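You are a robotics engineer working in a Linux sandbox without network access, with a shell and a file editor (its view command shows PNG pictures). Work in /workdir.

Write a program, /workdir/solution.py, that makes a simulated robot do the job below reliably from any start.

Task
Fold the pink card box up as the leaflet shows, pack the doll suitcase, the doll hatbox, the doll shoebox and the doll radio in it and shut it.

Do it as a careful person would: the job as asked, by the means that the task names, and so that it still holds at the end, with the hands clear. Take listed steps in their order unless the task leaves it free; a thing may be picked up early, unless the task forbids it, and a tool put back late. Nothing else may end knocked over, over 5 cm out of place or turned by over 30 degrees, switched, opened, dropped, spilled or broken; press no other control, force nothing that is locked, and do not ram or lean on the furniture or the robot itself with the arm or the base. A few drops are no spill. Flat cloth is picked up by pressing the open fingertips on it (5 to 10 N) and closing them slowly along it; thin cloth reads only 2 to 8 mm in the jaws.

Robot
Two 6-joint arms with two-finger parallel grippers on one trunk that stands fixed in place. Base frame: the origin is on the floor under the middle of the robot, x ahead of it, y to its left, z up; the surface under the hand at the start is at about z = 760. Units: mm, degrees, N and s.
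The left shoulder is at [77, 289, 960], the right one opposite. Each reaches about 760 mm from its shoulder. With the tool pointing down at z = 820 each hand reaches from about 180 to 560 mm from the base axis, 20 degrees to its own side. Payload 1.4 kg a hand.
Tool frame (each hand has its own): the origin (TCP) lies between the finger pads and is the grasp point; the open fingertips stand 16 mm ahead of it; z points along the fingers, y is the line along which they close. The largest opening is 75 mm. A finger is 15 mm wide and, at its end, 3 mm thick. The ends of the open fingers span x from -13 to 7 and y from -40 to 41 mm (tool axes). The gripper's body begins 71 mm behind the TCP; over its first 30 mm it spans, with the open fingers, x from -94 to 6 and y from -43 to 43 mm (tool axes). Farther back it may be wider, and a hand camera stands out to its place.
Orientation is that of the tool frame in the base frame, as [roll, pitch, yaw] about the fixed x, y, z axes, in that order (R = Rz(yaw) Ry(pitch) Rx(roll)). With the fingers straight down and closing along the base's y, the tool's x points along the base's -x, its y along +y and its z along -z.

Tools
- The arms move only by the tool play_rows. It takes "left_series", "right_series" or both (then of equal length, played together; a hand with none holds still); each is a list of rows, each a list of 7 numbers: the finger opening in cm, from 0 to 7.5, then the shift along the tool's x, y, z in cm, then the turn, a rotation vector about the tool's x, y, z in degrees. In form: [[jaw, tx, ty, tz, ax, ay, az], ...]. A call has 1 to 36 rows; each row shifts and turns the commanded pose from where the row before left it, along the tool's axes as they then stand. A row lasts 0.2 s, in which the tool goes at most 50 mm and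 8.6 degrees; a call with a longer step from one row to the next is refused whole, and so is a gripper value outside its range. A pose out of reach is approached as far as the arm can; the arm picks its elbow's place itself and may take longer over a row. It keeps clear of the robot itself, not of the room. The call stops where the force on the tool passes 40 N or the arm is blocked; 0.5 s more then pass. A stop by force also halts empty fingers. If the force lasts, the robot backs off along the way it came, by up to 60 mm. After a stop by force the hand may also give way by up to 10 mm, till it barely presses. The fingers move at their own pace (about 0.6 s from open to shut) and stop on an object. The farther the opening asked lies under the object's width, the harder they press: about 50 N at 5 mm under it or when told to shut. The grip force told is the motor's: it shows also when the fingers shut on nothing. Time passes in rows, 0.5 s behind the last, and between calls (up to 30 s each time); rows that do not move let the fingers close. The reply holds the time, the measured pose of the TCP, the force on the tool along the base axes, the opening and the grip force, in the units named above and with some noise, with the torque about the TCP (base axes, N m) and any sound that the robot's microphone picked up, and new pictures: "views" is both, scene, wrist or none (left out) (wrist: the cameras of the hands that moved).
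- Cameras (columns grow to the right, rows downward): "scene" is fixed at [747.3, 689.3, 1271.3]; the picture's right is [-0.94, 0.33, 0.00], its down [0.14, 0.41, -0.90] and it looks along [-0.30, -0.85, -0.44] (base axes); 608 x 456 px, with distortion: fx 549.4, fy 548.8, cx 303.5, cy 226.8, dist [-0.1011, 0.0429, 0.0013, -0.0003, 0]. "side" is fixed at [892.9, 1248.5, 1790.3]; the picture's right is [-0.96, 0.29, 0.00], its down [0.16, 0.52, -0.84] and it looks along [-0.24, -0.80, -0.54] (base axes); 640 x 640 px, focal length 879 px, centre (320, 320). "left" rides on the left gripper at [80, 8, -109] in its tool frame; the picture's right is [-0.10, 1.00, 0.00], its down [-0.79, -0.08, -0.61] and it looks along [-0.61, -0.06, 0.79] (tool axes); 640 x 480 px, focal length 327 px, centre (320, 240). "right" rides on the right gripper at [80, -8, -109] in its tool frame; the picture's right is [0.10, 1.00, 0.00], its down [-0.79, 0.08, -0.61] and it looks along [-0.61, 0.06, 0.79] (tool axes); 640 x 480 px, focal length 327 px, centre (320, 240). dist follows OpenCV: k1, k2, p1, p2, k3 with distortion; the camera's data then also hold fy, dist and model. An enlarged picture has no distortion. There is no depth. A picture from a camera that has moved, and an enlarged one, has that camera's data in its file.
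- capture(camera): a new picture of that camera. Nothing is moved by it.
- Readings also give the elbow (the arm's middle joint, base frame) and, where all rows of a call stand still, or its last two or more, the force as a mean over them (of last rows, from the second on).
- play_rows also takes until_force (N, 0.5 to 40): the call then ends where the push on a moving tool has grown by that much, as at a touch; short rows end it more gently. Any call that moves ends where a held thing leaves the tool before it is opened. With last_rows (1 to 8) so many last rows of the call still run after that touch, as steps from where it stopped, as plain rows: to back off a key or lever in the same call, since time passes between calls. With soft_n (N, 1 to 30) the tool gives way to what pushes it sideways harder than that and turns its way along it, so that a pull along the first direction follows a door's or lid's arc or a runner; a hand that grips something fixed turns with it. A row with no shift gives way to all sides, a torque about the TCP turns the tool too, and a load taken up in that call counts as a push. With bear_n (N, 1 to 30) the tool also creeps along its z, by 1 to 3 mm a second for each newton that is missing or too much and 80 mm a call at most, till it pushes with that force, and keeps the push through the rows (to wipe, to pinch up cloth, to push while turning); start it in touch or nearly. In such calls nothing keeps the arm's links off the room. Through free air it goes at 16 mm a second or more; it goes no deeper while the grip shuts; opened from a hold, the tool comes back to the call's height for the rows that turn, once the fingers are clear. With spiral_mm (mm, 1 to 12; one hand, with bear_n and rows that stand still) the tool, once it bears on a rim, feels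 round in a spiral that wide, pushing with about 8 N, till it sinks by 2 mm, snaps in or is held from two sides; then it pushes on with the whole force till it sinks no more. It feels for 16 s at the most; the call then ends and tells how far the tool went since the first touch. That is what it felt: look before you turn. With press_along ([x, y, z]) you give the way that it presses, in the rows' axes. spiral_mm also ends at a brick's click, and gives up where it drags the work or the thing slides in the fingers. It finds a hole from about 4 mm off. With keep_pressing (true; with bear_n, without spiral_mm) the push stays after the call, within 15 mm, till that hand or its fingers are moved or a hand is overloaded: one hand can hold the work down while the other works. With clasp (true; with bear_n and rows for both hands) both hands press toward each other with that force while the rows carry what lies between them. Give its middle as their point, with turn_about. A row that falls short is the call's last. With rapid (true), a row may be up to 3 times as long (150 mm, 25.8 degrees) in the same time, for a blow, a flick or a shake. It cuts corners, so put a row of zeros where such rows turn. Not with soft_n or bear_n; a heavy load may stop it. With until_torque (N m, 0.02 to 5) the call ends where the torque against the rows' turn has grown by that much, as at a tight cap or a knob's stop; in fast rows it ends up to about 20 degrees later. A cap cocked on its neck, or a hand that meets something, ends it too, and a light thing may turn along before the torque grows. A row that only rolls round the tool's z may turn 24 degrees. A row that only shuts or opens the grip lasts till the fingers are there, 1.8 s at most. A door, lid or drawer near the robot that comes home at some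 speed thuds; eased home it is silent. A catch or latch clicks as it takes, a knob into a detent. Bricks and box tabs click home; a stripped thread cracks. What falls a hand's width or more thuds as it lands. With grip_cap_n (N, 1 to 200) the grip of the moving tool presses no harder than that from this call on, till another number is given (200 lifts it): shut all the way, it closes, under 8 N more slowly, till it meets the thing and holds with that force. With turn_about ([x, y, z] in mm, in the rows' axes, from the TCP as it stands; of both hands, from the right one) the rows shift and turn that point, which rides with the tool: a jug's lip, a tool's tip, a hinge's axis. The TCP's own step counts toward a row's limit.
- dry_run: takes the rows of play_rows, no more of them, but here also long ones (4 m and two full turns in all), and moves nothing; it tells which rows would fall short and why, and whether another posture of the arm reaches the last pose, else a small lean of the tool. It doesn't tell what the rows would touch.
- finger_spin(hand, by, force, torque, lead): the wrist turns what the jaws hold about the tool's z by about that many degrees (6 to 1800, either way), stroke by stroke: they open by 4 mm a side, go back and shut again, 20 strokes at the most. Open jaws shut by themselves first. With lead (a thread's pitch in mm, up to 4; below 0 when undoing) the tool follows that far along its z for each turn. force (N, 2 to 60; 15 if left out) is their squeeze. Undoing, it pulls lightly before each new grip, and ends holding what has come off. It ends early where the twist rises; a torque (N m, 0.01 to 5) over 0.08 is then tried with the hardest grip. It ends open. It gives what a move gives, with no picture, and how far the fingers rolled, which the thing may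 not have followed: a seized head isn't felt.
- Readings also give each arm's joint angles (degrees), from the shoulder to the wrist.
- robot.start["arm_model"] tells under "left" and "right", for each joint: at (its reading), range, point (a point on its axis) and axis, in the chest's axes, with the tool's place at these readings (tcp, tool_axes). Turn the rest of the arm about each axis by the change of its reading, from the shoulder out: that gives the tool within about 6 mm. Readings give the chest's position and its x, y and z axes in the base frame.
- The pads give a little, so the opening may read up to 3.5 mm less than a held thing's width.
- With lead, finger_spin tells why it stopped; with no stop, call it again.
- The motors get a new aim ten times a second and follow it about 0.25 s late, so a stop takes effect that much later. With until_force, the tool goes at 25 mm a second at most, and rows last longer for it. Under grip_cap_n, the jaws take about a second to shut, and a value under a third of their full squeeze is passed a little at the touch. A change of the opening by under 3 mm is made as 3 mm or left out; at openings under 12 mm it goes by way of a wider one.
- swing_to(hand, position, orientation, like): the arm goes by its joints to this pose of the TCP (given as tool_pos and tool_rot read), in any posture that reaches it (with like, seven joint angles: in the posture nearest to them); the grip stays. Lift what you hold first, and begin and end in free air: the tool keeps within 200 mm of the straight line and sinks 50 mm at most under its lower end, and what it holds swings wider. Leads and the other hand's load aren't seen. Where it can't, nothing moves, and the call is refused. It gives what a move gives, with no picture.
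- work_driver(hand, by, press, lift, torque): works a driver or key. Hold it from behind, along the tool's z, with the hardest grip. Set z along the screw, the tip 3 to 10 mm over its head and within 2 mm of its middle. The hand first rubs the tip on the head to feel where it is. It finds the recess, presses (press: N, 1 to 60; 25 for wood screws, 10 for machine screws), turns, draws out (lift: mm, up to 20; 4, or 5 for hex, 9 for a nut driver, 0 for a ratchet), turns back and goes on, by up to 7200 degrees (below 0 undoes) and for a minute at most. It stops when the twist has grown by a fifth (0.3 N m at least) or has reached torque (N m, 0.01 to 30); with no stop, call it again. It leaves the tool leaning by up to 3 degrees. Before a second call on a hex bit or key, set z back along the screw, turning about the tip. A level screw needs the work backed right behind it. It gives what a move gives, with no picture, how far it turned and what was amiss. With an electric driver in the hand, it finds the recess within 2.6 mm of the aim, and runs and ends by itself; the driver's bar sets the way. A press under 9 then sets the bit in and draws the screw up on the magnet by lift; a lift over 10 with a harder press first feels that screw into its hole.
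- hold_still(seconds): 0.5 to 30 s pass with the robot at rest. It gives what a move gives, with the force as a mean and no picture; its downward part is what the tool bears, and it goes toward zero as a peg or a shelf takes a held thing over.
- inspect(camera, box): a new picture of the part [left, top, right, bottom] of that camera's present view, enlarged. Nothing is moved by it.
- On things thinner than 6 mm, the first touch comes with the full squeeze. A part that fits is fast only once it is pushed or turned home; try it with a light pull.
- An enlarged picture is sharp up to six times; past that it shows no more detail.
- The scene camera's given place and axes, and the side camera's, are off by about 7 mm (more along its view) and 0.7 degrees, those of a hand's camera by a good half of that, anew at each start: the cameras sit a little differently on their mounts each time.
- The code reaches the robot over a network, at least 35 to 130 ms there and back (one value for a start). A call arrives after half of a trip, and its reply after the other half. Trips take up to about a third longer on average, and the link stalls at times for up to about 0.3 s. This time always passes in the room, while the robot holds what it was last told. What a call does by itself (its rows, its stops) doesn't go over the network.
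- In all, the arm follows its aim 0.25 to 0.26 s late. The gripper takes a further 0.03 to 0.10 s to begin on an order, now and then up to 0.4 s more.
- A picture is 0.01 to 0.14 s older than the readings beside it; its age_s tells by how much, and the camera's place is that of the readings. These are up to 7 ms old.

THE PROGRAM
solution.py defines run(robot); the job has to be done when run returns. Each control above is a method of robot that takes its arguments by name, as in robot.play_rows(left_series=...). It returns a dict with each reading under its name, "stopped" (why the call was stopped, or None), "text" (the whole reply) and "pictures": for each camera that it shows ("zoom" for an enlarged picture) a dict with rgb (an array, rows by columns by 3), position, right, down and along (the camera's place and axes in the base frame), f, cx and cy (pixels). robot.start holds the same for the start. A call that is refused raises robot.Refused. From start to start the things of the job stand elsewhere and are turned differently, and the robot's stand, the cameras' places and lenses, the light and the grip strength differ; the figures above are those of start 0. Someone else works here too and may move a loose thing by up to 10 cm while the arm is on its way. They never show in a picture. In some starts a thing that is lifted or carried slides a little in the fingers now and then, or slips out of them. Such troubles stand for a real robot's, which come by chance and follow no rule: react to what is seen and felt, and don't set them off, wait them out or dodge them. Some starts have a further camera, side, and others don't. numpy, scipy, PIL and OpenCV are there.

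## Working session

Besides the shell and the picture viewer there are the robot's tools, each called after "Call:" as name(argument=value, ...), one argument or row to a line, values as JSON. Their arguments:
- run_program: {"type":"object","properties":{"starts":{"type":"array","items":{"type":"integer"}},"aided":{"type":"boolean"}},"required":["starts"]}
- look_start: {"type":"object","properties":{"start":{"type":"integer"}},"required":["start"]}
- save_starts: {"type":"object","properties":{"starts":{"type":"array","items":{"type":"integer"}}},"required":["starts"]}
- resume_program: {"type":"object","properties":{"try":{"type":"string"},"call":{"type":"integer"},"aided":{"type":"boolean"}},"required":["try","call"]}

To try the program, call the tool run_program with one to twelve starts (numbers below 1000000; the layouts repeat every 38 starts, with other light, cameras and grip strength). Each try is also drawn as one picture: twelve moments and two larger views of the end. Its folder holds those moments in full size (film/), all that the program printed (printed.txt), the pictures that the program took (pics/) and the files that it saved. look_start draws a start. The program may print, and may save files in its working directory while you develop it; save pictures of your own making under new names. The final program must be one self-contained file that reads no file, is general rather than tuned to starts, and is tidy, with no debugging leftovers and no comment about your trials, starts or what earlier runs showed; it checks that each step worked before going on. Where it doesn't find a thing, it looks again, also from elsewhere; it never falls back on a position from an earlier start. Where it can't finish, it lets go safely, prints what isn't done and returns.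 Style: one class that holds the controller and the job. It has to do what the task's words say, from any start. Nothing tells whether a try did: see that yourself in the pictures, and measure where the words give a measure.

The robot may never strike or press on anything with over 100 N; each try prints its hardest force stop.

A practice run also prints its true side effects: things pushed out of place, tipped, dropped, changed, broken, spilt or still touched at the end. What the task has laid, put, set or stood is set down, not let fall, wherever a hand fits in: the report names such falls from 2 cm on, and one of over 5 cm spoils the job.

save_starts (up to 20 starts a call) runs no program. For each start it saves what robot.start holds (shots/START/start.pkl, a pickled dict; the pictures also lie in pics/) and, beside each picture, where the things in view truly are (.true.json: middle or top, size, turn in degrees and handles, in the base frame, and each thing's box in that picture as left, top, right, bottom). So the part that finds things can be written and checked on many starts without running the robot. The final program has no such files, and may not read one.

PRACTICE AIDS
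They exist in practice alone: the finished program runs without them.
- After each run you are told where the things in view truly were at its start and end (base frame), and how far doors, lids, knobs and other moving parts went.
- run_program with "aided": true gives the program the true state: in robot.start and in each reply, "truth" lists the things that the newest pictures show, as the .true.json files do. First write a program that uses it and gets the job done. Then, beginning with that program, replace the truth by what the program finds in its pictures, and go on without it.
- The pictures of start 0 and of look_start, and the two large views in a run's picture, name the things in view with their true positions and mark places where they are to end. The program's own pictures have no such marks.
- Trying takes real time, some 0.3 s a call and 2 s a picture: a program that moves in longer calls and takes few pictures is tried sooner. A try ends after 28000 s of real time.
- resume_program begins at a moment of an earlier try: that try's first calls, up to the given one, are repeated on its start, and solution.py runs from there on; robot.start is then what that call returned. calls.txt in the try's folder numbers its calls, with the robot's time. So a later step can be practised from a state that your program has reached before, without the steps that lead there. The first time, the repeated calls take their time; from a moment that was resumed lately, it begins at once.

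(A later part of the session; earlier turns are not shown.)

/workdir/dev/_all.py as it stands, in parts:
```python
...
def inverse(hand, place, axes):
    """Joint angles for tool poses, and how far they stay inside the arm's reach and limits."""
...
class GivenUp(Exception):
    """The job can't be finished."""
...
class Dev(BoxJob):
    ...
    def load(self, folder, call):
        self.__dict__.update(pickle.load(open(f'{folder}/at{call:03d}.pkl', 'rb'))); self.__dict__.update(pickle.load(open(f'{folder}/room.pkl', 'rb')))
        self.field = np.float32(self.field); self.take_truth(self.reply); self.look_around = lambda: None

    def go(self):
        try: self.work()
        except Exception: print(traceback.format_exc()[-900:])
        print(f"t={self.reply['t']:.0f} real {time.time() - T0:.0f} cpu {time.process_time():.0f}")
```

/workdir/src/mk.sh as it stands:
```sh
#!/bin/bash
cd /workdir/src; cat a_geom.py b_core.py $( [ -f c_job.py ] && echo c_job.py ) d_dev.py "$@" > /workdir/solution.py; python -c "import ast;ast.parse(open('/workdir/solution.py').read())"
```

Call:
run_program(
  starts=[25,34,3,0,9,33],
  aided=true,
)

```text
start 25: the program ran to its end; ended at 1368 s after 1064 calls; force stops 0; side effects: doll suitcase on the floor; doll hatbox on the floor; doll shoebox on the floor; doll radio on the floor; picture: runs/072_start25/film.png
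truly, at the start (base frame, mm): pink card box middle [397.0, -119.0, 761.0], turned -125.0 degrees; doll suitcase middle [655.0, 205.0, 773.0], turned 163.0 degrees; pink card box inside top [399.0, -120.0, 763.0], turned -125.0 degrees; doll hatbox middle [569.0, 235.0, 773.0], turned 159.0 degrees; doll shoebox middle [624.0, 125.0, 773.0], turned 152.0 degrees; doll radio middle [539.0, 158.0, 772.0], turned 165.0 degrees; pink card box inner wall middle [275.0, -32.0, 761.0], turned to 0.0 degrees (shut 90.0, open 0.0); pink card box wall top middle [297.0, -48.0, 761.0], turned to -0.0 degrees (shut 90.0, open 0.0); pink card box front wall middle [319.0, -64.0, 761.0], turned to -0.0 degrees (shut 90.0, open 0.0); pink card box right front ear middle [248.0, -161.0, 761.0], turned to -0.0 degrees (shut 90.0, open 0.0); pink card box right side middle [328.0, -217.0, 761.0], turned to 0.0 degrees (shut 90.0, open 0.0); pink card box left front ear middle [387.0, 36.0, 761.0], turned to -0.0 degrees (shut 90.0, open 0.0); pink card box left side middle [467.0, -20.0, 761.0], turned to 0.0 degrees (shut 90.0, open 0.0); pink card box back wall middle [476.0, -174.0, 761.0], turned to -0.0 degrees (shut 90.0, open 0.0); pink card box right back ear middle [406.0, -272.0, 761.0], turned to 0.0 degrees (shut 90.0, open 0.0); small white tray middle [597.0, 180.0, 765.0], turned 159.0 degrees
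truly, at the end (base frame, mm): red dress doll right arm middle [353.0, -433.0, 876.0], turned to 45.5 degrees (shut 0.0, open 170.0); red dress doll right leg middle [345.0, -404.0, 858.0], turned to 66.0 degrees (shut 0.0, open 90.0); red dress doll head middle [359.0, -458.0, 870.0], turned to 0.3 degrees (shut 0.0, open 50.0); red dress doll middle [355.0, -438.0, 858.0], turned -141.0 degrees; red dress doll left arm middle [339.0, -444.0, 849.0], turned to 44.2 degrees (shut 0.0, open 170.0); toy swing middle [353.0, -424.0, 865.0], turned -125.0 degrees; red dress doll left leg middle [349.0, -403.0, 837.0], turned to 25.0 degrees (shut 0.0, open 90.0); swing seat middle [351.0, -413.0, 829.0], turned to 5.1 degrees (shut 0.0, open 45.0); doll shoe middle [143.0, -466.0, 773.0], turned -135.0 degrees; big doll right leg middle [230.0, -518.0, 772.0], turned to 0.7 degrees (shut 0.0, open 90.0); big doll left leg middle [219.0, -536.0, 772.0], turned to 0.8 degrees (shut 0.0, open 90.0); big doll right arm middle [323.0, -558.0, 772.0], turned to -4.0 degrees (shut 0.0, open 170.0); big doll middle [311.0, -585.0, 775.0], turned -122.0 degrees; big doll left arm middle [294.0, -605.0, 773.0], turned to -2.0 degrees (shut 0.0, open 170.0)
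truly, parts that move: pink card box inner wall turns from 90 (shut) to 0 (open) degrees: 0 at the start, 0 to 108.7 on the way, 97.6 at the end; pink card box wall top turns from 90 (shut) to 0 (open) degrees: -0 at the start, -0 to 98.6 on the way, 81.5 at the end; pink card box front wall turns from 90 (shut) to 0 (open) degrees: -0 at the start, -0 to 90.9 on the way, 89.5 at the end; pink card box right front ear turns from 90 (shut) to 0 (open) degrees: -0 at the start, -78.9 to 172 on the way, 89.6 at the end; pink card box right side turns from 90 (shut) to 0 (open) degrees: 0 at the start, 0 to 161.8 on the way, 91.6 at the end; pink card box left front ear turns from 90 (shut) to 0 (open) degrees: -0 at the start, -78.9 to 172 on the way, 89.6 at the end; pink card box left side turns from 90 (shut) to 0 (open) degrees: 0 at the start, 0 to 161.5 on the way, 91.6 at the end; pink card box back wall turns from 90 (shut) to 0 (open) degrees: -0 at the start, -1 to 90.6 on the way, 66.2 at the end
the left arm would fall short: row 6 (row 6: the arm would meet the other arm; short by 14.0 mm and 3.0 degrees; no clear posture reaches the last pose from here; it does with the tool turned by [-10.0, 11.0, -1.0] degrees about the base axes)
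the left arm would fall short: row 6 (row 6: the arm would meet the other arm; short by 13.0 mm and 3.0 degrees; no clear posture reaches the last pose from here; it does with the tool turned by [-10.0, 9.0, -7.0] degrees about the base axes)
the shoebox has moved
the suitcase isn't to be seen
not done: suitcase, hatbox, shoebox, radio, lid
t=1368 real 2463 cpu 128

start 34: the program ran to its end; ended at 773 s after 615 calls; force stops 0; side effects: gift on the floor; picture: runs/072_start34/film.png
truly, at the start (base frame, mm): pink card box middle [370.0, -38.0, 761.0], turned -139.0 degrees; doll suitcase middle [594.0, 218.0, 773.0], turned -151.0 degrees; pink card box inside top [371.0, -39.0, 763.0], turned -139.0 degrees; doll hatbox middle [512.0, 175.0, 773.0], turned -155.0 degrees; doll shoebox middle [631.0, 140.0, 773.0], turned -162.0 degrees; doll radio middle [547.0, 101.0, 772.0], turned -149.0 degrees; pink card box right side middle [279.0, -118.0, 761.0], turned to 0.0 degrees (shut 90.0, open 0.0); pink card box right back ear middle [342.0, -189.0, 761.0], turned to 0.0 degrees (shut 90.0, open 0.0); pink card box right front ear middle [215.0, -44.0, 761.0], turned to -0.0 degrees (shut 90.0, open 0.0); pink card box left front ear middle [396.0, 115.0, 761.0], turned to -0.0 degrees (shut 90.0, open 0.0); pink card box back wall middle [433.0, -110.0, 761.0], turned to -0.0 degrees (shut 90.0, open 0.0); pink card box front wall middle [306.0, 34.0, 761.0], turned to -0.0 degrees (shut 90.0, open 0.0); pink card box inner wall middle [270.0, 75.0, 761.0], turned to -0.0 degrees (shut 90.0, open 0.0); pink card box wall top middle [288.0, 55.0, 761.0], turned to -0.0 degrees (shut 90.0, open 0.0); pink card box right lid wing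 middle [412.0, -253.0, 761.0], turned to 0.0 degrees (shut 90.0, open 0.0); pink card box lid middle [493.0, -178.0, 761.0], turned to -0.0 degrees (shut 90.0, open 0.0)
truly, at the end (base frame, mm): pink card box middle [413.0, 546.0, 2.0], turned -33.0 degrees; doll suitcase middle [594.0, 218.0, 773.0], turned -151.0 degrees; doll hatbox middle [539.0, 174.0, 773.0], turned -164.0 degrees; doll shoebox middle [631.0, 140.0, 773.0], turned -162.0 degrees; doll radio middle [547.0, 101.0, 772.0], turned -149.0 degrees; red dress doll right arm middle [346.0, -442.0, 876.0], turned to 45.5 degrees (shut 0.0, open 170.0); red dress doll right leg middle [336.0, -413.0, 859.0], turned to 66.0 degrees (shut 0.0, open 90.0); red dress doll head middle [354.0, -466.0, 870.0], turned to 0.2 degrees (shut 0.0, open 50.0); red dress doll middle [349.0, -446.0, 858.0], turned -137.0 degrees; red dress doll left leg middle [339.0, -412.0, 837.0], turned to 25.0 degrees (shut 0.0, open 90.0); toy swing middle [346.0, -433.0, 865.0], turned -120.0 degrees; red dress doll left arm middle [333.0, -454.0, 849.0], turned to 44.2 degrees (shut 0.0, open 170.0); swing seat middle [342.0, -422.0, 829.0], turned to 5.6 degrees (shut 0.0, open 45.0); doll shoe middle [143.0, -466.0, 773.0], turned -135.0 degrees; big doll right leg middle [230.0, -518.0, 772.0], turned to 0.7 degrees (shut 0.0, open 90.0); big doll left leg middle [219.0, -536.0, 772.0], turned to 0.8 degrees (shut 0.0, open 90.0)
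truly, parts that move: pink card box right side turns from 90 (shut) to 0 (open) degrees: 0 at the start, 0 to 161.7 on the way, 92.1 at the end; pink card box right back ear turns from 90 (shut) to 0 (open) degrees: 0 at the start, -78.9 to 172 on the way, 93.4 at the end; pink card box right front ear turns from 90 (shut) to 0 (open) degrees: -0 at the start, -78.9 to 172 on the way, 94 at the end; pink card box left front ear turns from 90 (shut) to 0 (open) degrees: -0 at the start, -78.9 to 172 on the way, 98.9 at the end; pink card box back wall turns from 90 (shut) to 0 (open) degrees: -0 at the start, -1 to 14 on the way, 13.4 at the end; pink card box front wall turns from 90 (shut) to 0 (open) degrees: -0 at the start, -0.2 to 90.8 on the way, 62 at the end; pink card box inner wall turns from 90 (shut) to 0 (open) degrees: -0 at the start, -0 to 113.4 on the way, 113.4 at the end; pink card box wall top turns from 90 (shut) to 0 (open) degrees: -0 at the start, -1.3 to 96.9 on the way, 7.4 at the end
the left arm would fall short: row 1 (row 1: the arm would meet the other arm; short by 3.0 mm and 1.0 degrees; no clear posture reaches the last pose from here; it does with the tool turned by [-10.0, 11.0, 1.0] degrees about the base axes)
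the left arm was stopped: stopped in row 11 (left hand): the held thing left the tool; the commanded pose is now the measured one
the left arm was stopped: stopped in row 2 (left hand): the held thing left the tool; the commanded pose is now the measured one
the left arm was stopped: stopped in row 34 (left hand): the arm was blocked; the commanded pose is now the measured one
the left arm was stopped: stopped in row 13 (left hand): the held thing left the tool; the commanded pose is now the measured one
the tabs did not come right
not done: tabs, wingL, wingR, flap, back, suitcase, hatbox, shoebox, radio, lid
t=773 real 1298 cpu 59

start 3: the program ran to its end; ended at 1384 s after 1139 calls; force stops 0; side effects: none; picture: runs/072_start3/film.png
truly, at the start (base frame, mm): pink card box middle [504.0, -202.0, 761.0], turned -94.0 degrees; doll suitcase middle [458.0, 75.0, 773.0], turned 60.0 degrees; pink card box inside top [506.0, -202.0, 763.0], turned -94.0 degrees; doll hatbox middle [506.0, 153.0, 773.0], turned 56.0 degrees; doll shoebox middle [387.0, 123.0, 773.0], turned 49.0 degrees; doll radio middle [438.0, 199.0, 772.0], turned 62.0 degrees; pink card box wall top middle [381.0, -193.0, 761.0], turned to -0.0 degrees (shut 90.0, open 0.0); pink card box inner wall middle [355.0, -191.0, 761.0], turned to 0.0 degrees (shut 90.0, open 0.0); pink card box front wall middle [409.0, -195.0, 761.0], turned to -0.0 degrees (shut 90.0, open 0.0); pink card box right front ear middle [398.0, -315.0, 761.0], turned to -0.0 degrees (shut 90.0, open 0.0); pink card box left front ear middle [416.0, -74.0, 761.0], turned to -0.0 degrees (shut 90.0, open 0.0); pink card box right side middle [495.0, -322.0, 761.0], turned to 0.0 degrees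 (shut 90.0, open 0.0); small white tray middle [447.0, 138.0, 765.0], turned 56.0 degrees; pink card box left side middle [513.0, -82.0, 761.0], turned to 0.0 degrees (shut 90.0, open 0.0); pink card box back wall middle [600.0, -209.0, 761.0], turned to -0.0 degrees (shut 90.0, open 0.0); pink card box right back ear middle [590.0, -329.0, 761.0], turned to 0.0 degrees (shut 90.0, open 0.0)
truly, at the end (base frame, mm): pink card box middle [421.0, -90.0, 761.0], turned 173.0 degrees; doll suitcase middle [378.0, -64.0, 772.0], turned 85.0 degrees; pink card box inside top [421.0, -92.0, 763.0], turned 173.0 degrees; doll hatbox middle [458.0, -81.0, 772.0], turned 46.0 degrees; doll shoebox middle [454.0, -133.0, 772.0], turned 17.0 degrees; doll radio middle [439.0, 199.0, 772.0], turned 62.0 degrees; pink card box lid flap middle [391.0, -320.0, 867.0], turned to 61.0 degrees (shut 90.0, open 0.0); pink card box right lid wing middle [310.0, -244.0, 833.0], turned to 95.8 degrees (shut 90.0, open 0.0); pink card box lid middle [399.0, -261.0, 816.0], turned to -0.2 degrees (shut 90.0, open 0.0); pink card box left lid wing middle [490.0, -267.0, 833.0], turned to 93.5 degrees (shut 90.0, open 0.0); pink card box right back ear middle [344.0, -147.0, 785.0], turned to 94.1 degrees (shut 90.0, open 0.0); pink card box back wall middle [409.0, -182.0, 773.0], turned to 28.4 degrees (shut 90.0, open 0.0); pink card box left back ear middle [481.0, -171.0, 786.0], turned to 82.0 degrees (shut 90.0, open 0.0); pink card box right side middle [325.0, -78.0, 786.0], turned to 90.2 degrees (shut 90.0, open 0.0); small white tray middle [448.0, 137.0, 765.0], turned 56.0 degrees
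truly, parts that move: pink card box wall top turns from 90 (shut) to 0 (open) degrees: -0 at the start, -1.7 to 97.2 on the way, 80.7 at the end; pink card box inner wall turns from 90 (shut) to 0 (open) degrees: 0 at the start, -1.4 to 110.6 on the way, 98.3 at the end; pink card box front wall turns from 90 (shut) to 0 (open) degrees: -0 at the start, -0 to 91 on the way, 89.5 at the end; pink card box right front ear turns from 90 (shut) to 0 (open) degrees: -0 at the start, -78.9 to 172 on the way, 89.6 at the end; pink card box left front ear turns from 90 (shut) to 0 (open) degrees: -0 at the start, -78.9 to 172 on the way, 89.9 at the end; pink card box right side turns from 90 (shut) to 0 (open) degrees: 0 at the start, 0 to 161.4 on the way, 90.2 at the end; pink card box left side turns from 90 (shut) to 0 (open) degrees: 0 at the start, 0 to 161.5 on the way, 88.6 at the end; pink card box back wall turns from 90 (shut) to 0 (open) degrees: -0 at the start, -1.3 to 82.1 on the way, 28.4 at the end
the left arm was stopped: stopped in row 6 (left hand): the arm was blocked; the commanded pose is now the measured one
the left arm would fall short: row 6 (row 6: the arm would meet the other arm; short by 25.0 mm and 5.0 degrees; no clear posture reaches the last pose from here)
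the left arm would fall short: row 6 (row 6: the arm would meet the other arm; short by 34.0 mm and 7.0 degrees; no clear posture reaches the last pose from here)
the left arm was stopped: stopped in row 7 (left hand): the arm was blocked; the commanded pose is now the measured one
the box has moved
the box has no place where the arms reach it
the box has no place where the arms reach it
the box has no place where the arms reach it
the box has no place where the arms reach it
the box has no place where the arms reach it
not done: radio, lid
t=1384 real 2513 cpu 190

start 0: the program ran to its end; ended at 513 s after 347 calls; force stops 0; side effects: none; picture: runs/072_start0/film.png
truly, at the start (base frame, mm): pink card box middle [411.0, -192.0, 762.0], turned -137.0 degrees; doll suitcase middle [576.0, 14.0, 773.0], turned 33.0 degrees; pink card box inside top [412.0, -194.0, 763.0], turned -137.0 degrees; doll hatbox middle [655.0, 62.0, 773.0], turned 29.0 degrees; doll shoebox middle [535.0, 89.0, 773.0], turned 22.0 degrees; doll radio middle [615.0, 134.0, 772.0], turned 35.0 degrees; pink card box right side middle [323.0, -275.0, 762.0], turned to 0.0 degrees (shut 90.0, open 0.0); pink card box right front ear middle [256.0, -203.0, 762.0], turned to 0.0 degrees (shut 90.0, open 0.0); pink card box front wall middle [345.0, -122.0, 761.0], turned to -0.0 degrees (shut 90.0, open 0.0); pink card box wall top middle [327.0, -102.0, 761.0], turned to 0.0 degrees (shut 90.0, open 0.0); pink card box inner wall middle [308.0, -83.0, 761.0], turned to 0.0 degrees (shut 90.0, open 0.0); pink card box right back ear middle [388.0, -344.0, 762.0], turned to 0.0 degrees (shut 90.0, open 0.0); pink card box back wall middle [476.0, -262.0, 761.0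], turned to -0.0 degrees (shut 90.0, open 0.0); pink card box left front ear middle [432.0, -39.0, 761.0], turned to -0.0 degrees (shut 90.0, open 0.0); pink card box left side middle [499.0, -110.0, 761.0], turned to 0.0 degrees (shut 90.0, open 0.0); pink card box right lid wing middle [459.0, -406.0, 761.0], turned to 0.0 degrees (shut 90.0, open 0.0)
truly, at the end (base frame, mm): pink card box middle [447.0, -181.0, 762.0], turned -127.0 degrees; doll suitcase middle [576.0, 14.0, 773.0], turned 33.0 degrees; pink card box inside top [449.0, -182.0, 763.0], turned -127.0 degrees; doll hatbox middle [655.0, 62.0, 773.0], turned 29.0 degrees; doll shoebox middle [535.0, 89.0, 773.0], turned 22.0 degrees; doll radio middle [615.0, 134.0, 772.0], turned 35.0 degrees; red dress doll right leg middle [345.0, -545.0, 858.0], turned to 66.0 degrees (shut 0.0, open 90.0); red dress doll right arm middle [353.0, -574.0, 876.0], turned to 45.5 degrees (shut 0.0, open 170.0); red dress doll left leg middle [349.0, -544.0, 837.0], turned to 25.0 degrees (shut 0.0, open 90.0); red dress doll middle [355.0, -579.0, 858.0], turned -141.0 degrees; toy swing middle [353.0, -565.0, 865.0], turned -125.0 degrees; red dress doll head middle [359.0, -599.0, 870.0], turned to 0.3 degrees (shut 0.0, open 50.0); swing seat middle [351.0, -554.0, 829.0], turned to 5.1 degrees (shut 0.0, open 45.0); red dress doll left arm middle [339.0, -585.0, 849.0], turned to 44.2 degrees (shut 0.0, open 170.0); pink card box right side middle [375.0, -278.0, 762.0], turned to 1.9 degrees (shut 90.0, open 0.0); pink card box right front ear middle [297.0, -220.0, 762.0], turned to -0.0 degrees (shut 90.0, open 0.0)
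truly, parts that move: pink card box right side turns from 90 (shut) to 0 (open) degrees: 0 at the start, 0 to 11.8 on the way, 1.9 at the end; pink card box right front ear turns from 90 (shut) to 0 (open) degrees: 0 at the start, 0 to 0 on the way, -0 at the end; pink card box front wall turns from 90 (shut) to 0 (open) degrees: -0 at the start, -0 to 0.1 on the way, 0.1 at the end; pink card box wall top turns from 90 (shut) to 0 (open) degrees: 0 at the start, 0 to 0 on the way, -0 at the end; pink card box inner wall turns from 90 (shut) to 0 (open) degrees: 0 at the start, 0 to 0 on the way, -0 at the end; pink card box right back ear turns from 90 (shut) to 0 (open) degrees: 0 at the start, 0 to 0 on the way, 0 at the end; pink card box back wall turns from 90 (shut) to 0 (open) degrees: -0 at the start, -0 to -0 on the way, -0 at the end; pink card box left front ear turns from 90 (shut) to 0 (open) degrees: -0 at the start, -0.3 to -0 on the way, -0.3 at the end
the sideL did not come right
not done: sideL, sideR, rearL, rearR, earL, earR, front, inner, tabs, wingL, wingR, flap, back, suitcase, hatbox, shoebox, radio, lid
t=513 real 848 cpu 46

start 9: the program ran to its end; ended at 694 s after 549 calls; force stops 1, the hardest at 40 N; side effects: none; picture: runs/072_start9/film.png
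truly, at the start (base frame, mm): pink card box middle [283.0, -105.0, 761.0], turned -130.0 degrees; doll suitcase middle [558.0, 211.0, 773.0], turned -136.0 degrees; pink card box inside top [284.0, -106.0, 763.0], turned -130.0 degrees; doll hatbox middle [491.0, 149.0, 773.0], turned -140.0 degrees; doll shoebox middle [614.0, 145.0, 773.0], turned -147.0 degrees; doll radio middle [543.0, 86.0, 772.0], turned -134.0 degrees; pink card box back wall middle [356.0, -166.0, 761.0], turned to -0.0 degrees (shut 90.0, open 0.0); pink card box left side middle [361.0, -12.0, 761.0], turned to 0.0 degrees (shut 90.0, open 0.0); pink card box left back ear middle [433.0, -73.0, 761.0], turned to 0.0 degrees (shut 90.0, open 0.0); pink card box front wall middle [210.0, -43.0, 761.0], turned to -0.0 degrees (shut 90.0, open 0.0); pink card box wall top middle [189.0, -25.0, 761.0], turned to -0.0 degrees (shut 90.0, open 0.0); pink card box right side middle [205.0, -197.0, 761.0], turned to 0.0 degrees (shut 90.0, open 0.0); pink card box left front ear middle [286.0, 50.0, 761.0], turned to -0.0 degrees (shut 90.0, open 0.0); pink card box right back ear middle [278.0, -258.0, 761.0], turned to 0.0 degrees (shut 90.0, open 0.0); pink card box lid middle [426.0, -224.0, 761.0], turned to -0.0 degrees (shut 90.0, open 0.0); pink card box inner wall middle [168.0, -8.0, 761.0], turned to -0.0 degrees (shut 90.0, open 0.0)
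truly, at the end (base frame, mm): pink card box middle [428.0, -83.0, 762.0], turned -135.0 degrees; doll suitcase middle [558.0, 211.0, 773.0], turned -136.0 degrees; pink card box inside top [429.0, -84.0, 763.0], turned -135.0 degrees; doll hatbox middle [491.0, 149.0, 773.0], turned -140.0 degrees; doll shoebox middle [614.0, 145.0, 773.0], turned -147.0 degrees; doll radio middle [543.0, 86.0, 772.0], turned -134.0 degrees; red dress doll right leg middle [310.0, -439.0, 858.0], turned to 66.0 degrees (shut 0.0, open 90.0); red dress doll head middle [323.0, -493.0, 870.0], turned to 0.3 degrees (shut 0.0, open 50.0); red dress doll middle [320.0, -473.0, 858.0], turned -141.0 degrees; red dress doll left leg middle [314.0, -438.0, 837.0], turned to 25.0 degrees (shut 0.0, open 90.0); toy swing middle [318.0, -459.0, 865.0], turned -125.0 degrees; swing seat middle [315.0, -448.0, 829.0], turned to 5.1 degrees (shut 0.0, open 45.0); pink card box right side middle [359.0, -150.0, 786.0], turned to 91.4 degrees (shut 90.0, open 0.0); pink card box right back ear middle [423.0, -176.0, 785.0], turned to 100.0 degrees (shut 90.0, open 0.0); pink card box right lid wing middle [482.0, -294.0, 762.0], turned to 0.1 degrees (shut 90.0, open 0.0); big doll right leg middle [195.0, -553.0, 772.0], turned to 0.7 degrees (shut 0.0, open 90.0)
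truly, parts that move: pink card box back wall turns from 90 (shut) to 0 (open) degrees: -0 at the start, -3.4 to 1.3 on the way, -0 at the end; pink card box left side turns from 90 (shut) to 0 (open) degrees: 0 at the start, 0 to 161.6 on the way, 90.8 at the end; pink card box left back ear turns from 90 (shut) to 0 (open) degrees: 0 at the start, -78.9 to 172 on the way, 93.4 at the end; pink card box front wall turns from 90 (shut) to 0 (open) degrees: -0 at the start, -0 to 91 on the way, 23.4 at the end; pink card box wall top turns from 90 (shut) to 0 (open) degrees: -0 at the start, -0 to 97.7 on the way, 37.7 at the end; pink card box right side turns from 90 (shut) to 0 (open) degrees: 0 at the start, 0 to 161.7 on the way, 91.4 at the end; pink card box left front ear turns from 90 (shut) to 0 (open) degrees: -0 at the start, -78.9 to 172 on the way, 93.2 at the end; pink card box right back ear turns from 90 (shut) to 0 (open) degrees: 0 at the start, -78.9 to 172 on the way, 100 at the end
the right arm was stopped: stopped in row 35 (left hand): the force on the tool passed its limit at 40 N (the readings are from after the stop); the commanded pose is now the measured one
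the left arm would fall short: row 3, 4, 5, 6, 7, 8, 9 (row 3: the arm would meet the other arm; short by 7.0 mm and 0.0 degrees; no clear posture reaches the last pose from here; it does with the tool turned by [-10.0, 11.0, 0.0] degrees about the base axes)
the box has moved
the tabs did not come right
not done: tabs, wingL, wingR, flap, back, suitcase, hatbox, shoebox, radio, lid
t=694 real 1190 cpu 74

start 33: the program ran to its end; ended at 715 s after 585 calls; force stops 0; side effects: none; picture: runs/072_start33/film.png
truly, at the start (base frame, mm): pink card box middle [340.0, -101.0, 761.0], turned -162.0 degrees; doll suitcase middle [494.0, 196.0, 773.0], turned -100.0 degrees; pink card box inside top [341.0, -102.0, 763.0], turned -162.0 degrees; doll hatbox middle [475.0, 107.0, 773.0], turned -104.0 degrees; doll shoebox middle [577.0, 175.0, 773.0], turned -111.0 degrees; doll radio middle [554.0, 86.0, 772.0], turned -98.0 degrees; pink card box right side middle [226.0, -138.0, 761.0], turned to 0.0 degrees (shut 90.0, open 0.0); pink card box back wall middle [370.0, -192.0, 761.0], turned to -0.0 degrees (shut 90.0, open 0.0); pink card box front wall middle [311.0, -10.0, 761.0], turned to -0.0 degrees (shut 90.0, open 0.0); pink card box wall top middle [303.0, 16.0, 761.0], turned to -0.0 degrees (shut 90.0, open 0.0); pink card box right back ear middle [255.0, -228.0, 761.0], turned to 0.0 degrees (shut 90.0, open 0.0); pink card box right front ear middle [196.0, -45.0, 761.0], turned to -0.0 degrees (shut 90.0, open 0.0); pink card box left side middle [455.0, -64.0, 761.0], turned to 0.0 degrees (shut 90.0, open 0.0); pink card box inner wall middle [294.0, 42.0, 761.0], turned to 0.0 degrees (shut 90.0, open 0.0); pink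 card box left back ear middle [484.0, -155.0, 761.0], turned to 0.0 degrees (shut 90.0, open 0.0); pink card box left front ear middle [425.0, 29.0, 761.0], turned to -0.0 degrees (shut 90.0, open 0.0)
truly, at the end (base frame, mm): pink card box middle [325.0, 12.0, 762.0], turned -150.0 degrees; doll suitcase middle [494.0, 196.0, 773.0], turned -100.0 degrees; pink card box inside top [326.0, 11.0, 763.0], turned -150.0 degrees; doll hatbox middle [475.0, 107.0, 773.0], turned -104.0 degrees; doll shoebox middle [577.0, 175.0, 773.0], turned -111.0 degrees; doll radio middle [554.0, 86.0, 772.0], turned -98.0 degrees; red dress doll right leg middle [274.0, -474.0, 858.0], turned to 66.0 degrees (shut 0.0, open 90.0); red dress doll head middle [288.0, -529.0, 870.0], turned to 0.3 degrees (shut 0.0, open 50.0); red dress doll left leg middle [278.0, -474.0, 837.0], turned to 25.0 degrees (shut 0.0, open 90.0); toy swing middle [282.0, -495.0, 865.0], turned -125.0 degrees; red dress doll left arm middle [269.0, -514.0, 849.0], turned to 44.2 degrees (shut 0.0, open 170.0); swing seat middle [280.0, -483.0, 829.0], turned to 5.1 degrees (shut 0.0, open 45.0); pink card box right lid wing middle [326.0, -206.0, 762.0], turned to 0.0 degrees (shut 90.0, open 0.0); pink card box lid flap middle [459.0, -217.0, 776.0], turned to 49.4 degrees (shut 90.0, open 0.0); pink card box wall top middle [290.0, 72.0, 810.0], turned to 79.9 degrees (shut 90.0, open 0.0); pink card box left front ear middle [348.0, 105.0, 785.0], turned to 89.6 degrees (shut 90.0, open 0.0)
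truly, parts that move: pink card box right side turns from 90 (shut) to 0 (open) degrees: 0 at the start, 0 to 152.7 on the way, 90.2 at the end; pink card box back wall turns from 90 (shut) to 0 (open) degrees: -0 at the start, -0.9 to 0.4 on the way, -0 at the end; pink card box front wall turns from 90 (shut) to 0 (open) degrees: -0 at the start, -0 to 90.9 on the way, 89.5 at the end; pink card box wall top turns from 90 (shut) to 0 (open) degrees: -0 at the start, -0 to 97 on the way, 79.9 at the end; pink card box right back ear turns from 90 (shut) to 0 (open) degrees: 0 at the start, -42.4 to 172 on the way, 92.1 at the end; pink card box right front ear turns from 90 (shut) to 0 (open) degrees: -0 at the start, -51.8 to 172 on the way, 89.6 at the end; pink card box left side turns from 90 (shut) to 0 (open) degrees: 0 at the start, 0 to 161.6 on the way, 90.4 at the end; pink card box inner wall turns from 90 (shut) to 0 (open) degrees: 0 at the start, 0 to 110.6 on the way, 99.1 at the end
the right arm was stopped: stopped in row 4 (right hand): the arm was blocked; the commanded pose is now the measured one
the wingR did not come right
not done: wingR, back, suitcase, hatbox, shoebox, radio, lid
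t=715 real 1323 cpu 72
```

```bash
cd /workdir/dev; cat lg.py; python lg.py 072 | cut -c1-330
```

```text
"""lg.py RUN START [from-call [to-call]] : show a log; lg.py RUN : summary"""
import sys,glob,re
run=sys.argv[1]
if len(sys.argv)>2:
    lo=int(sys.argv[3]) if len(sys.argv)>3 else 0; hi=int(sys.argv[4]) if len(sys.argv)>4 else 9999; call=0
    for l in open(glob.glob(f'/workdir/runs/{run}*_start{sys.argv[2]}/log.txt')[0]):
        m=re.match(r' *(?:ADVANCE call |!! )?(\d+) ',l)
        if m: call=int(m[1])
        if lo<=call<=hi:
            l=re.sub(r'(-?\d+\.\d*)',lambda m:str(round(float(m[1]))),l.rstrip()); l=re.sub(r' +',' ',l).replace('[ ','[').replace(' ]',']').replace('array','')
            if not l.startswith('ADVANCE'): print(re.sub(r' t=\d+/\d+','',l)[:170])
else:
    for f in sorted(sum((glob.glob(f'/workdir/runs/{r}*_start*/log.txt') for r in run.split(',')),[])):
        o=[]; ang={}; cur=None
        def close():
            if cur: o.append(f"{cur[0]}@{cur[1]}" + (f"={ang.get(cur[0],0)}" if cur[0] in ang else ''))
        for l in open(f):
            for n,v in re.findall(r'(\w+)=(-?\d+)',l): ang[n]=v
            if l.startswith('ADVANCE'): close(); cur=None; call=l.split()[2]
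            elif 'STEP' in l: cur=(l.split()[1],call)
            elif 'slide from' in l: cur=('>'+l.split()[-1],call)
            elif l.startswith('TROUBLE'): close(); cur=None; o.append('!('+l[8:48].strip()+')')
            elif 'passed its limit' in l: o.append('!STOP')
        close(); print(f.split('/')[-2],' '.join(o),'t',ang.get('t'))
072_start0 sideL@66=12 sideR@122=0 sideL@148=13 sideR@184=0 sideL@212=17 sideR@246=0 sideL@270=48 sideR@306=2 t 504
072_start25 sideL@64=88 sideR@114=84 rearL@170=-2 rearR@196=94 earL@222=94 earR@244=93 rearL@268=94 front@294=7 inner@324=98 >17@369 wingL@415=97 wingR@467=10 !(the left arm would fall short: row 6 (ro) wingR@500=6 !(the left arm would fall short: row 6 (ro) flap@531=52 wingR@591=96 >18@637 >2@681 back@701=31 suitcase@725 hatbox
072_start3 sideR@60=86 sideL@112=86 rearL@168=-3 rearR@194=5 earL@210=96 earR@238=93 rearL@266=79 rearR@292=95 front@308=7 inner@336=-0 earL@389=74 earL@409=95 >4@425 inner@449=98 >17@498 wingL@542=96 wingR@592=3 flap@626 wingR@652=96 >1@700 flap@722=0 flap@752=0 !(the left arm was stopped: stopped in row) flap@772=0 !(the left 
072_start33 sideL@62=86 sideR@112=84 rearL@168=93 rearR@192=92 earL@214=94 earR@240=94 front@262=8 inner@290=99 wingL@337=95 wingR@383 flap@409=10 !(the right arm was stopped: stopped in ro) flap@448=50 wingR@482 >6@506 wingR@528=0 wingR@550=0 t 707
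072_start34 sideL@64=21 !(the left arm would fall short: row 1 (ro) sideL@100=87 sideR@134=84 rearL@190=96 rearR@216=94 earL@240=95 earR@266=94 front@290=7 inner@322=52 !(the left arm was stopped: stopped in row) inner@365=26 !(the left arm was stopped: stopped in row) inner@398=108 tabs@464 !(the left arm was stopped: stopped i
072_start9 sideL@64=84 >4@114 sideR@134=85 rearL@190=95 !STOP rearR@216=172 !(the right arm was stopped: stopped in ro) earL@245=94 earR@265=170 !(the left arm would fall short: row 3, 4,) front@298 !(the box has moved) front@324=7 inner@354=108 tabs@409 tabs@446 tabs@479 tabs@512 t 688
```

```bash
cd /workdir/dev; python lg.py 072 0 66 350 | grep -v "look\|unpin" | cut -c1-125
```

```text
 STEP sideL
 chose left q [41 64 52 37 80 -3] lean 25 at [-122 -32 20] hold (([54, -9, 19]), 18) 1s
 76 r pin tip [57 -17 0] err [7 -5 -2] F [6 -1 27] w 0
 78 l break_crease tip [-150 -34 -1] err [-1 -3 0] F [0 1 6] w 60
 80 l break_crease tip [-136 -32 1] err [14 2 2] F [-10 2 2] w 61
 82 l break_crease tip [-135 -31 11] err [0 1 0] F [-12 -1 -2] w 61 sideL=10
 84 l break_crease tip [-134 -32 17] err [0 0 -2] F [-12 -1 -2] w 61 sideL=18
 86 l break_crease tip [-130 -32 22] err [-1 0 -4] F [-13 4 -1] w 61 sideL=24
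 88 l break_crease tip [-131 -31 22] err [-5 1 -10] F [-13 2 0] w 61
 90 l break_crease tip [-130 -32 22] err [-10 0 -15] F [-13 2 0] w 61
 92 l break_crease tip [-130 -32 22] err [-16 0 -20] F [-13 2 0] w 61
 94 l break_crease tip [-131 -31 23] err [-23 1 -22] F [-13 1 1] w 61
 96 l break_crease tip [-131 -31 23] err [-30 1 -25] F [-13 2 0] w 61 sideL=25
 98 l break_crease tip [-181 -23 38] err [-27 8 -12] F [1 -3 0] w 60 sideL=9
104 r pin tip [58 -18 0] err [9 -6 -2] F [4 -1 24] w 0
106 l fold_flat tip [-170 -23 0] err [-27 8 0] F [0 -7 7] w 60
108 l fold_flat tip [-141 -18 15] err [-53 14 -18] F [-8 -3 1] w 30 sideL=27
110 l squash tip [-110 11 40] err [18 28 26] F [1 -6 0] w 30 sideL=12
112 l squash tip [-10 -15 27] err [97 -10 -4] F [-1 4 -1] w 30
114 l squash tip [-19 -32 -5] err [45 -17 -16] F [3 1 24] w 28
116 l squash tip [-17 -36 -13] err [45 -4 -12] F [2 3 29] w 28
118 l fold_flat tip [-162 -27 46] err [-26 4 -22] F [0 -1 -1] w 30
 STEP sideR
 chose right q [-7 28 125 33 80 39] lean 12 at [122 -2 20] hold (([-47, -58, 19]), 22) 0s
134 l pin tip [-71 -55 -11] err [-24 -2 -13] F [-1 -3 27] w 0
136 r break_crease tip [151 0 3] err [1 0 4] F [0 -1 8] w 60
138 r break_crease tip [138 2 3] err [-13 2 0] F [10 0 1] w 61
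140 r break_crease tip [134 6 13] err [-3 4 0] F [15 1 -2] w 62 sideR=12 box [414 -192 -136]
142 r break_crease tip [63 27 40] err [-71 25 20] F [1 0 0] w 61 sideR=0
144 r break_crease tip [153 0 49] err [-1 -1 -1] F [-2 1 0] w 61
 STEP sideL
 chose left q [41 66 48 41 81 -3] lean 23 at [-122 -35 20] hold (([47, -37, 18]), 31) 1s
164 r pin tip [49 -41 -2] err [8 -5 -4] F [7 -1 29] w 0 box [416 -193 -135]
166 r pin tip [50 -39 -1] err [9 -2 -3] F [4 -3 25] w 0
168 l fold_flat tip [-170 -26 0] err [-28 10 0] F [0 2 8] w 60
170 l fold_flat tip [-141 -23 12] err [-54 13 -21] F [-9 3 2] w 31 sideL=26
172 l squash tip [-118 11 47] err [11 34 36] F [0 -5 1] w 30 sideL=13
174 l squash tip [-16 -17 37] err [94 -3 9] F [0 -2 0] w 30
176 l squash tip [-30 -34 -4] err [36 -17 -20] F [2 0 22] w 29
178 l squash tip [-27 -41 -13] err [35 -7 -12] F [1 -2 31] w 29
180 l fold_flat tip [-162 -26 54] err [-26 10 -14] F [-1 1 0] w 30
 STEP sideR
 chose right q [-13 48 98 58 74 29] lean 27 at [121 25 18] hold (([-51, -48, 19]), 27) 0s
198 l pin tip [-73 -44 -14] err [-22 0 -16] F [-2 0 29] w 0
200 r break_crease tip [150 24 4] err [0 1 5] F [0 -1 6] w 59
202 r break_crease tip [138 26 5] err [-12 2 0] F [11 0 2] w 60
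204 r break_crease tip [126 40 12] err [-11 14 -3] F [12 1 0] w 60 sideR=8 rearL=1 box [426 -191 -131]
206 r break_crease tip [61 40 31] err [-74 15 9] F [-1 0 0] w 59 sideR=0 box [428 -191 -130]
208 r break_crease tip [153 22 49] err [0 0 -1] F [-2 2 -1] w 59
 STEP sideL
 chose left q [40 52 78 13 82 4] lean 34 at [-122 -40 20] hold (([57, 15, 19]), 40) 1s
226 r pin tip [53 12 2] err [-2 1 0] F [4 0 27] w 0
228 r pin tip [54 13 2] err [0 2 0] F [-1 1 22] w 0
230 l fold_flat tip [-171 -27 -2] err [-28 10 -1] F [0 -5 7] w 60
232 l fold_flat tip [-136 -21 18] err [-49 15 -16] F [-8 -1 2] w 31 sideL=36
234 l squash tip [-110 12 44] err [17 33 26] F [0 -2 0] w 30 sideL=17
236 l squash tip [-12 3 33] err [95 -9 -1] F [-1 -7 2] w 30
238 l squash tip [-25 -20 -7] err [40 -24 -21] F [3 -3 25] w 29
240 l squash tip [-24 -22 -12] err [38 -2 -9] F [2 1 25] w 29
242 l fold_flat tip [-163 -28 47] err [-27 9 -20] F [0 1 -2] w 30
 STEP sideR
 chose right q [8 13 149 -8 111 45] lean 35 at [122 8 20] hold (([-58, -42, 19]), 38) 0s
258 l pin tip [-77 -39 -15] err [-23 2 -17] F [-3 -2 26] w 0
260 r break_crease tip [150 10 1] err [0 -2 2] F [2 -2 9] w 60
262 r break_crease tip [136 11 2] err [-14 1 2] F [14 1 -1] w 61
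264 r break_crease tip [28 37 70] err [-107 26 57] F [-1 1 0] w 60 box [438 -186 -127]
266 r break_crease tip [152 12 50] err [-2 1 0] F [-2 0 0] w 60
 STEP sideL
 chose left q [40 52 80 11 84 6] lean 35 at [-122 -40 20] hold (([49, -42 , 19]), 24) 1s
286 r pin tip [56 -44 -3] err [9 -7 -5] F [7 -1 28] w 0
288 r pin tip [58 -43 -3] err [11 -6 -5] F [4 -2 24] w 0
290 l fold_flat tip [-168 -23 -1] err [-25 14 -1] F [0 -3 7] w 60
292 l fold_flat tip [-131 -19 22] err [-44 18 -12] F [-7 1 3] w 30 sideL=48
294 l squash tip [-107 -2 31] err [16 17 8] F [-2 0 -2] w 30 sideL=72
296 l squash tip [-8 -6 39] err [100 -4 6] F [0 -2 1] w 30 sideL=64 rearL=-0
298 l squash tip [-19 -31 -8] err [46 -25 -23] F [3 -2 25] w 28
300 l squash tip [-19 -34 -14] err [44 -3 -11] F [2 0 25] w 28
302 l fold_flat tip [-160 -26 48] err [-24 11 -20] F [0 0 -1] w 30 sideL=48
 STEP sideR
 chose right q [-10 51 90 62 74 23] lean 27 at [122 7 20] hold (([-4, -53, 19]), 15) 0s
322 l pin tip [-31 -46 -13] err [-23 4 -15] F [-3 0 26] w 0
324 r break_crease tip [150 5 4] err [0 0 5] F [1 -2 6] w 60
326 r break_crease tip [137 8 3] err [-13 3 -1] F [16 -2 2] w 61
328 r break_crease tip [62 19 24] err [-74 12 11] F [-2 -1 0] w 60 sideR=2 box [443 -182 -126]
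330 r break_crease tip [154 5 47] err [0 0 -3] F [-1 2 -1] w 60
336 r withdraw tip [131 -5 55] err [0 -1 1] F [0 0 0] w 60
339 r withdraw tip [134 7 135] err [-1 1 -2] F [-1 1 -1] w 75
341 l withdraw tip [-33 -30 2] err [-10 15 13] F [1 -7 6] w 0 box [445 -183 -126]
343 l withdraw tip [-64 -25 71] err [-25 12 -14] F [0 0 0] w 0 box [447 -181 -127]
```

```bash
cd /workdir/dev; python lg.py 072 | cut -c330-900; python lg.py 072 33 383 585 | grep -v "look\|unpin\|withdraw\| pin " | cut -c1-125
```

```text
x@760 shoebox@789 radio@822 lid@855=5 shoebox@939 !(the shoebox has moved) suitcase@955 t 1201
 arm would fall short: row 6 (ro) flap@801=1 !(the left arm would fall short: row 6 (ro) >1@830 flap@850=0 !(the left arm was stopped: stopped in row) >3@878 !(the box has moved) >13@893 flap@915=61 back@977=28 suitcase@1005 hatbox@1040 shoebox@1073 radio@1110 !(the box has no place where the arms reac) radio@1119 !(the box has no place where the arms reac) radio@1123 !(the box has no place where the arms reac) radio@1127 !(the box has no place where the arms reac) radio@1131 !(the box has no place where the arms reac) t 1342

in row) tabs@474 !(the left arm was stopped: stopped in row) tabs@480 tabs@511 tabs@542 tabs@573 t 766

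 STEP wingR
 chose right q [-13 13 143 20 85 61] lean 6 at [109 180 19] hold (([-8, 155, 18]), 49) 0s
399 r break_crease tip [140 184 0] err [3 -1 1] F [0 1 7] w 60
401 r break_crease tip [127 186 1] err [-14 2 1] F [13 0 -1] w 61
403 r break_crease tip [16 221 53] err [-110 35 44] F [-3 2 0] w 60
405 r break_crease tip [142 183 52] err [1 -2 2] F [-2 0 0] w 60
 STEP flap
 chose right q [-12 32 114 14 72 -23] lean 27 at [-28 270 20] hold (([-20, 125 , 19]), 26) 0s
423 r break_crease tip [-26 297 0] err [4 -1 1] F [1 0 5] w 60
425 r break_crease tip [-25 287 -1] err [1 -10 0] F [0 11 3] w 61
427 r break_crease tip [-25 286 12] err [0 -1 4] F [0 14 0] w 61 lid=3 flap=6
429 r break_crease tip [-25 284 15] err [0 0 1] F [0 15 0] w 61 flap=9
431 r break_crease tip [-25 284 19] err [0 3 -1] F [-1 16 -1] w 61 lid=4 flap=10
433 r break_crease tip [-25 283 23] err [0 5 -2] F [0 17 0] w 62 flap=13
 !! 435 ['stopped in row 4 (right hand): the arm was blocked; the commanded pose is now the measured one']
435 r break_crease tip [-22 270 24] err [0 0 0] F [1 0 0] w 60 lid=0 flap=10
TROUBLE the right arm was stopped: stopped in row 4 (right hand): the arm was blocked; the commanded pose is now the measured
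 STEP flap
 chose right q [-12 32 114 11 72 -23] lean 29 at [-35 270 19] hold (([29, 132, 19]), 28) 0s
464 r fold_flat tip [-35 288 0] err [2 -5 0] F [2 0 6] w 60
466 r fold_flat tip [-38 270 24] err [-1 -4 4] F [0 8 1] w 56 flap=49 box [344 -97 -162]
468 r lead tip [-38 271 27] err [-2 0 3] F [0 6 0] w 47 flap=57
 miss [2 0 -3]
470 r lead tip [-39 270 28] err [-3 4 6] F [-1 6 2] w 38 flap=66
 miss [2 -4 -3]
472 r lead tip [-39 263 30] err [-5 3 5] F [0 4 2] w 30 flap=83
 miss [2 0 0]
474 r lead tip [-38 256 30] err [-6 2 5] F [-1 5 2] w 30 flap=95
 miss [1 1 0]
476 r lead tip [-38 253 29] err [-7 2 5] F [-2 4 3] w 30 flap=99
 miss [1 1 0]
478 r fold_flat tip [-36 290 58] err [1 -4 -2] F [0 -1 -1] w 30 flap=50
 STEP wingR
 STEP wingR
 chose right q [-13 14 142 21 86 60] lean 6 at [109 182 18] hold (([1, 149, 18]), 43) 0s
496 r break_crease tip [140 182 0] err [3 -5 1] F [0 0 5] w 60
498 r break_crease tip [126 182 1] err [-14 0 1] F [17 -2 0] w 61
500 r break_crease tip [-7 222 67] err [-132 40 58] F [-2 2 0] w 60
502 r break_crease tip [140 182 50] err [-1 -4 0] F [-2 1 0] w 60
 STEP wingR
 STEP wingR
 STEP wingR
 slide from [348 -98 198] to [330 6 208] in 6
 chose right q [42 42 90 50 89 24] lean 1 at [2 -72 36] hold None 1s
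518 r take tip [1 -76 27] err [0 -5 6] F [0 0 0] w 36
521 r slide tip [-2 -179 28] err [0 -5 7] F [-2 -2 0] w 9 inner=100 box [324 11 -151]
524 r let_go tip [3 -74 70] err [1 -3 4] F [-2 -1 0] w 36 inner=99
 STEP wingR
 chose right q [23 15 141 18 88 -95] lean 8 at [109 210 19] hold (([-50, 160, 19]), 36) 2s
540 r break_crease tip [139 211 -1] err [2 -6 0] F [0 0 6] w 60
542 r break_crease tip [122 211 1] err [-17 0 2] F [16 2 -2] w 61 wingR=1
544 r break_crease tip [-17 211 78] err [-137 0 68] F [2 0 -6] w 59 wingR=0
546 r break_crease tip [141 213 52] err [0 -3 2] F [-1 1 -1] w 60
 STEP wingR
 chose right q [11 19 134 23 91 73] lean 6 at [108 190 18] hold (([-50, 160, 19]), 36) 1s
560 r break_crease tip [141 178 -1] err [4 -6 0] F [-1 0 3] w 60
562 r break_crease tip [119 178 2] err [-22 0 3] F [18 2 -1] w 62 wingR=2 box [326 11 -150]
564 r break_crease tip [-27 197 79] err [-145 19 69] F [4 0 -2] w 59 wingR=0
568 r break_crease tip [142 180 54] err [1 -4 4] F [-2 0 -1] w 60
```

```bash
cd /workdir; sed -n '85,98p' runs/072_start0/calls.txt | cut -c1-260; grep -c . runs/072_start0/calls.txt; grep -h "!!" runs/072_start*/log.txt | sed 's/[0-9.]\+/N/g' | sort | uniq -c | sort -rn | head -20 | cut -c1-220
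```

```text
85 150.2 s dry_run
86 151.7 s play_rows
87 151.8 s dry_run
88 153.2 s play_rows
89 153.3 s dry_run
90 154.7 s play_rows
91 154.8 s dry_run
92 156.2 s play_rows
93 156.3 s dry_run
94 157.7 s play_rows
95 157.8 s dry_run
96 159.2 s play_rows
97 159.3 s dry_run
98 161.7 s play_rows
347
      3    !! N ['stopped in row N (left hand): the held thing left the tool; the commanded pose is now the measured one']
      3    !! N ['stopped in row N (left hand): the arm was blocked; the commanded pose is now the measured one']
      3    !! N ['heard: click, click']
      1    !! N ['stopped in row N (right hand): the arm was blocked; the commanded pose is now the measured one']
      1    !! N ['stopped in row N (left hand): the force on the tool passed its limit at N N (the readings are from after the stop); the commande']
      1    !! N ['heard: thud, thud']
```

```bash
cd /workdir/src; cat > e24.py <<'EOF'


class Exp(Dev):
    quiet = False
    def break_crease(self, hand, move, force):
        r = self.robot
        class R:
            def __getattr__(s, n):
                def f(**k):
                    x = getattr(r, n)(**k)
                    t = ' | '.join(l for l in x['text'].split('\n') if l and not l.startswith(('t:', 'left_', 'right_', 'chest')))
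                    print('    ', n, len(k.get('left_series', [])), t[:260], inverse(hand, *self.aim[hand]) if n == 'play_rows' else '')
                    return x
                return f
        self.robot = R()
        super().break_crease(hand, move, force)
        self.robot = r
        raise GivenUp('end')

    def steps(self):
        return [super().steps()[0][:1]]


def run(robot):
    c = Exp(robot); c.load('/workdir/runs/072_start0', 66); c.go()
EOF
./mk.sh e24.py
```

```text
(no output)
```

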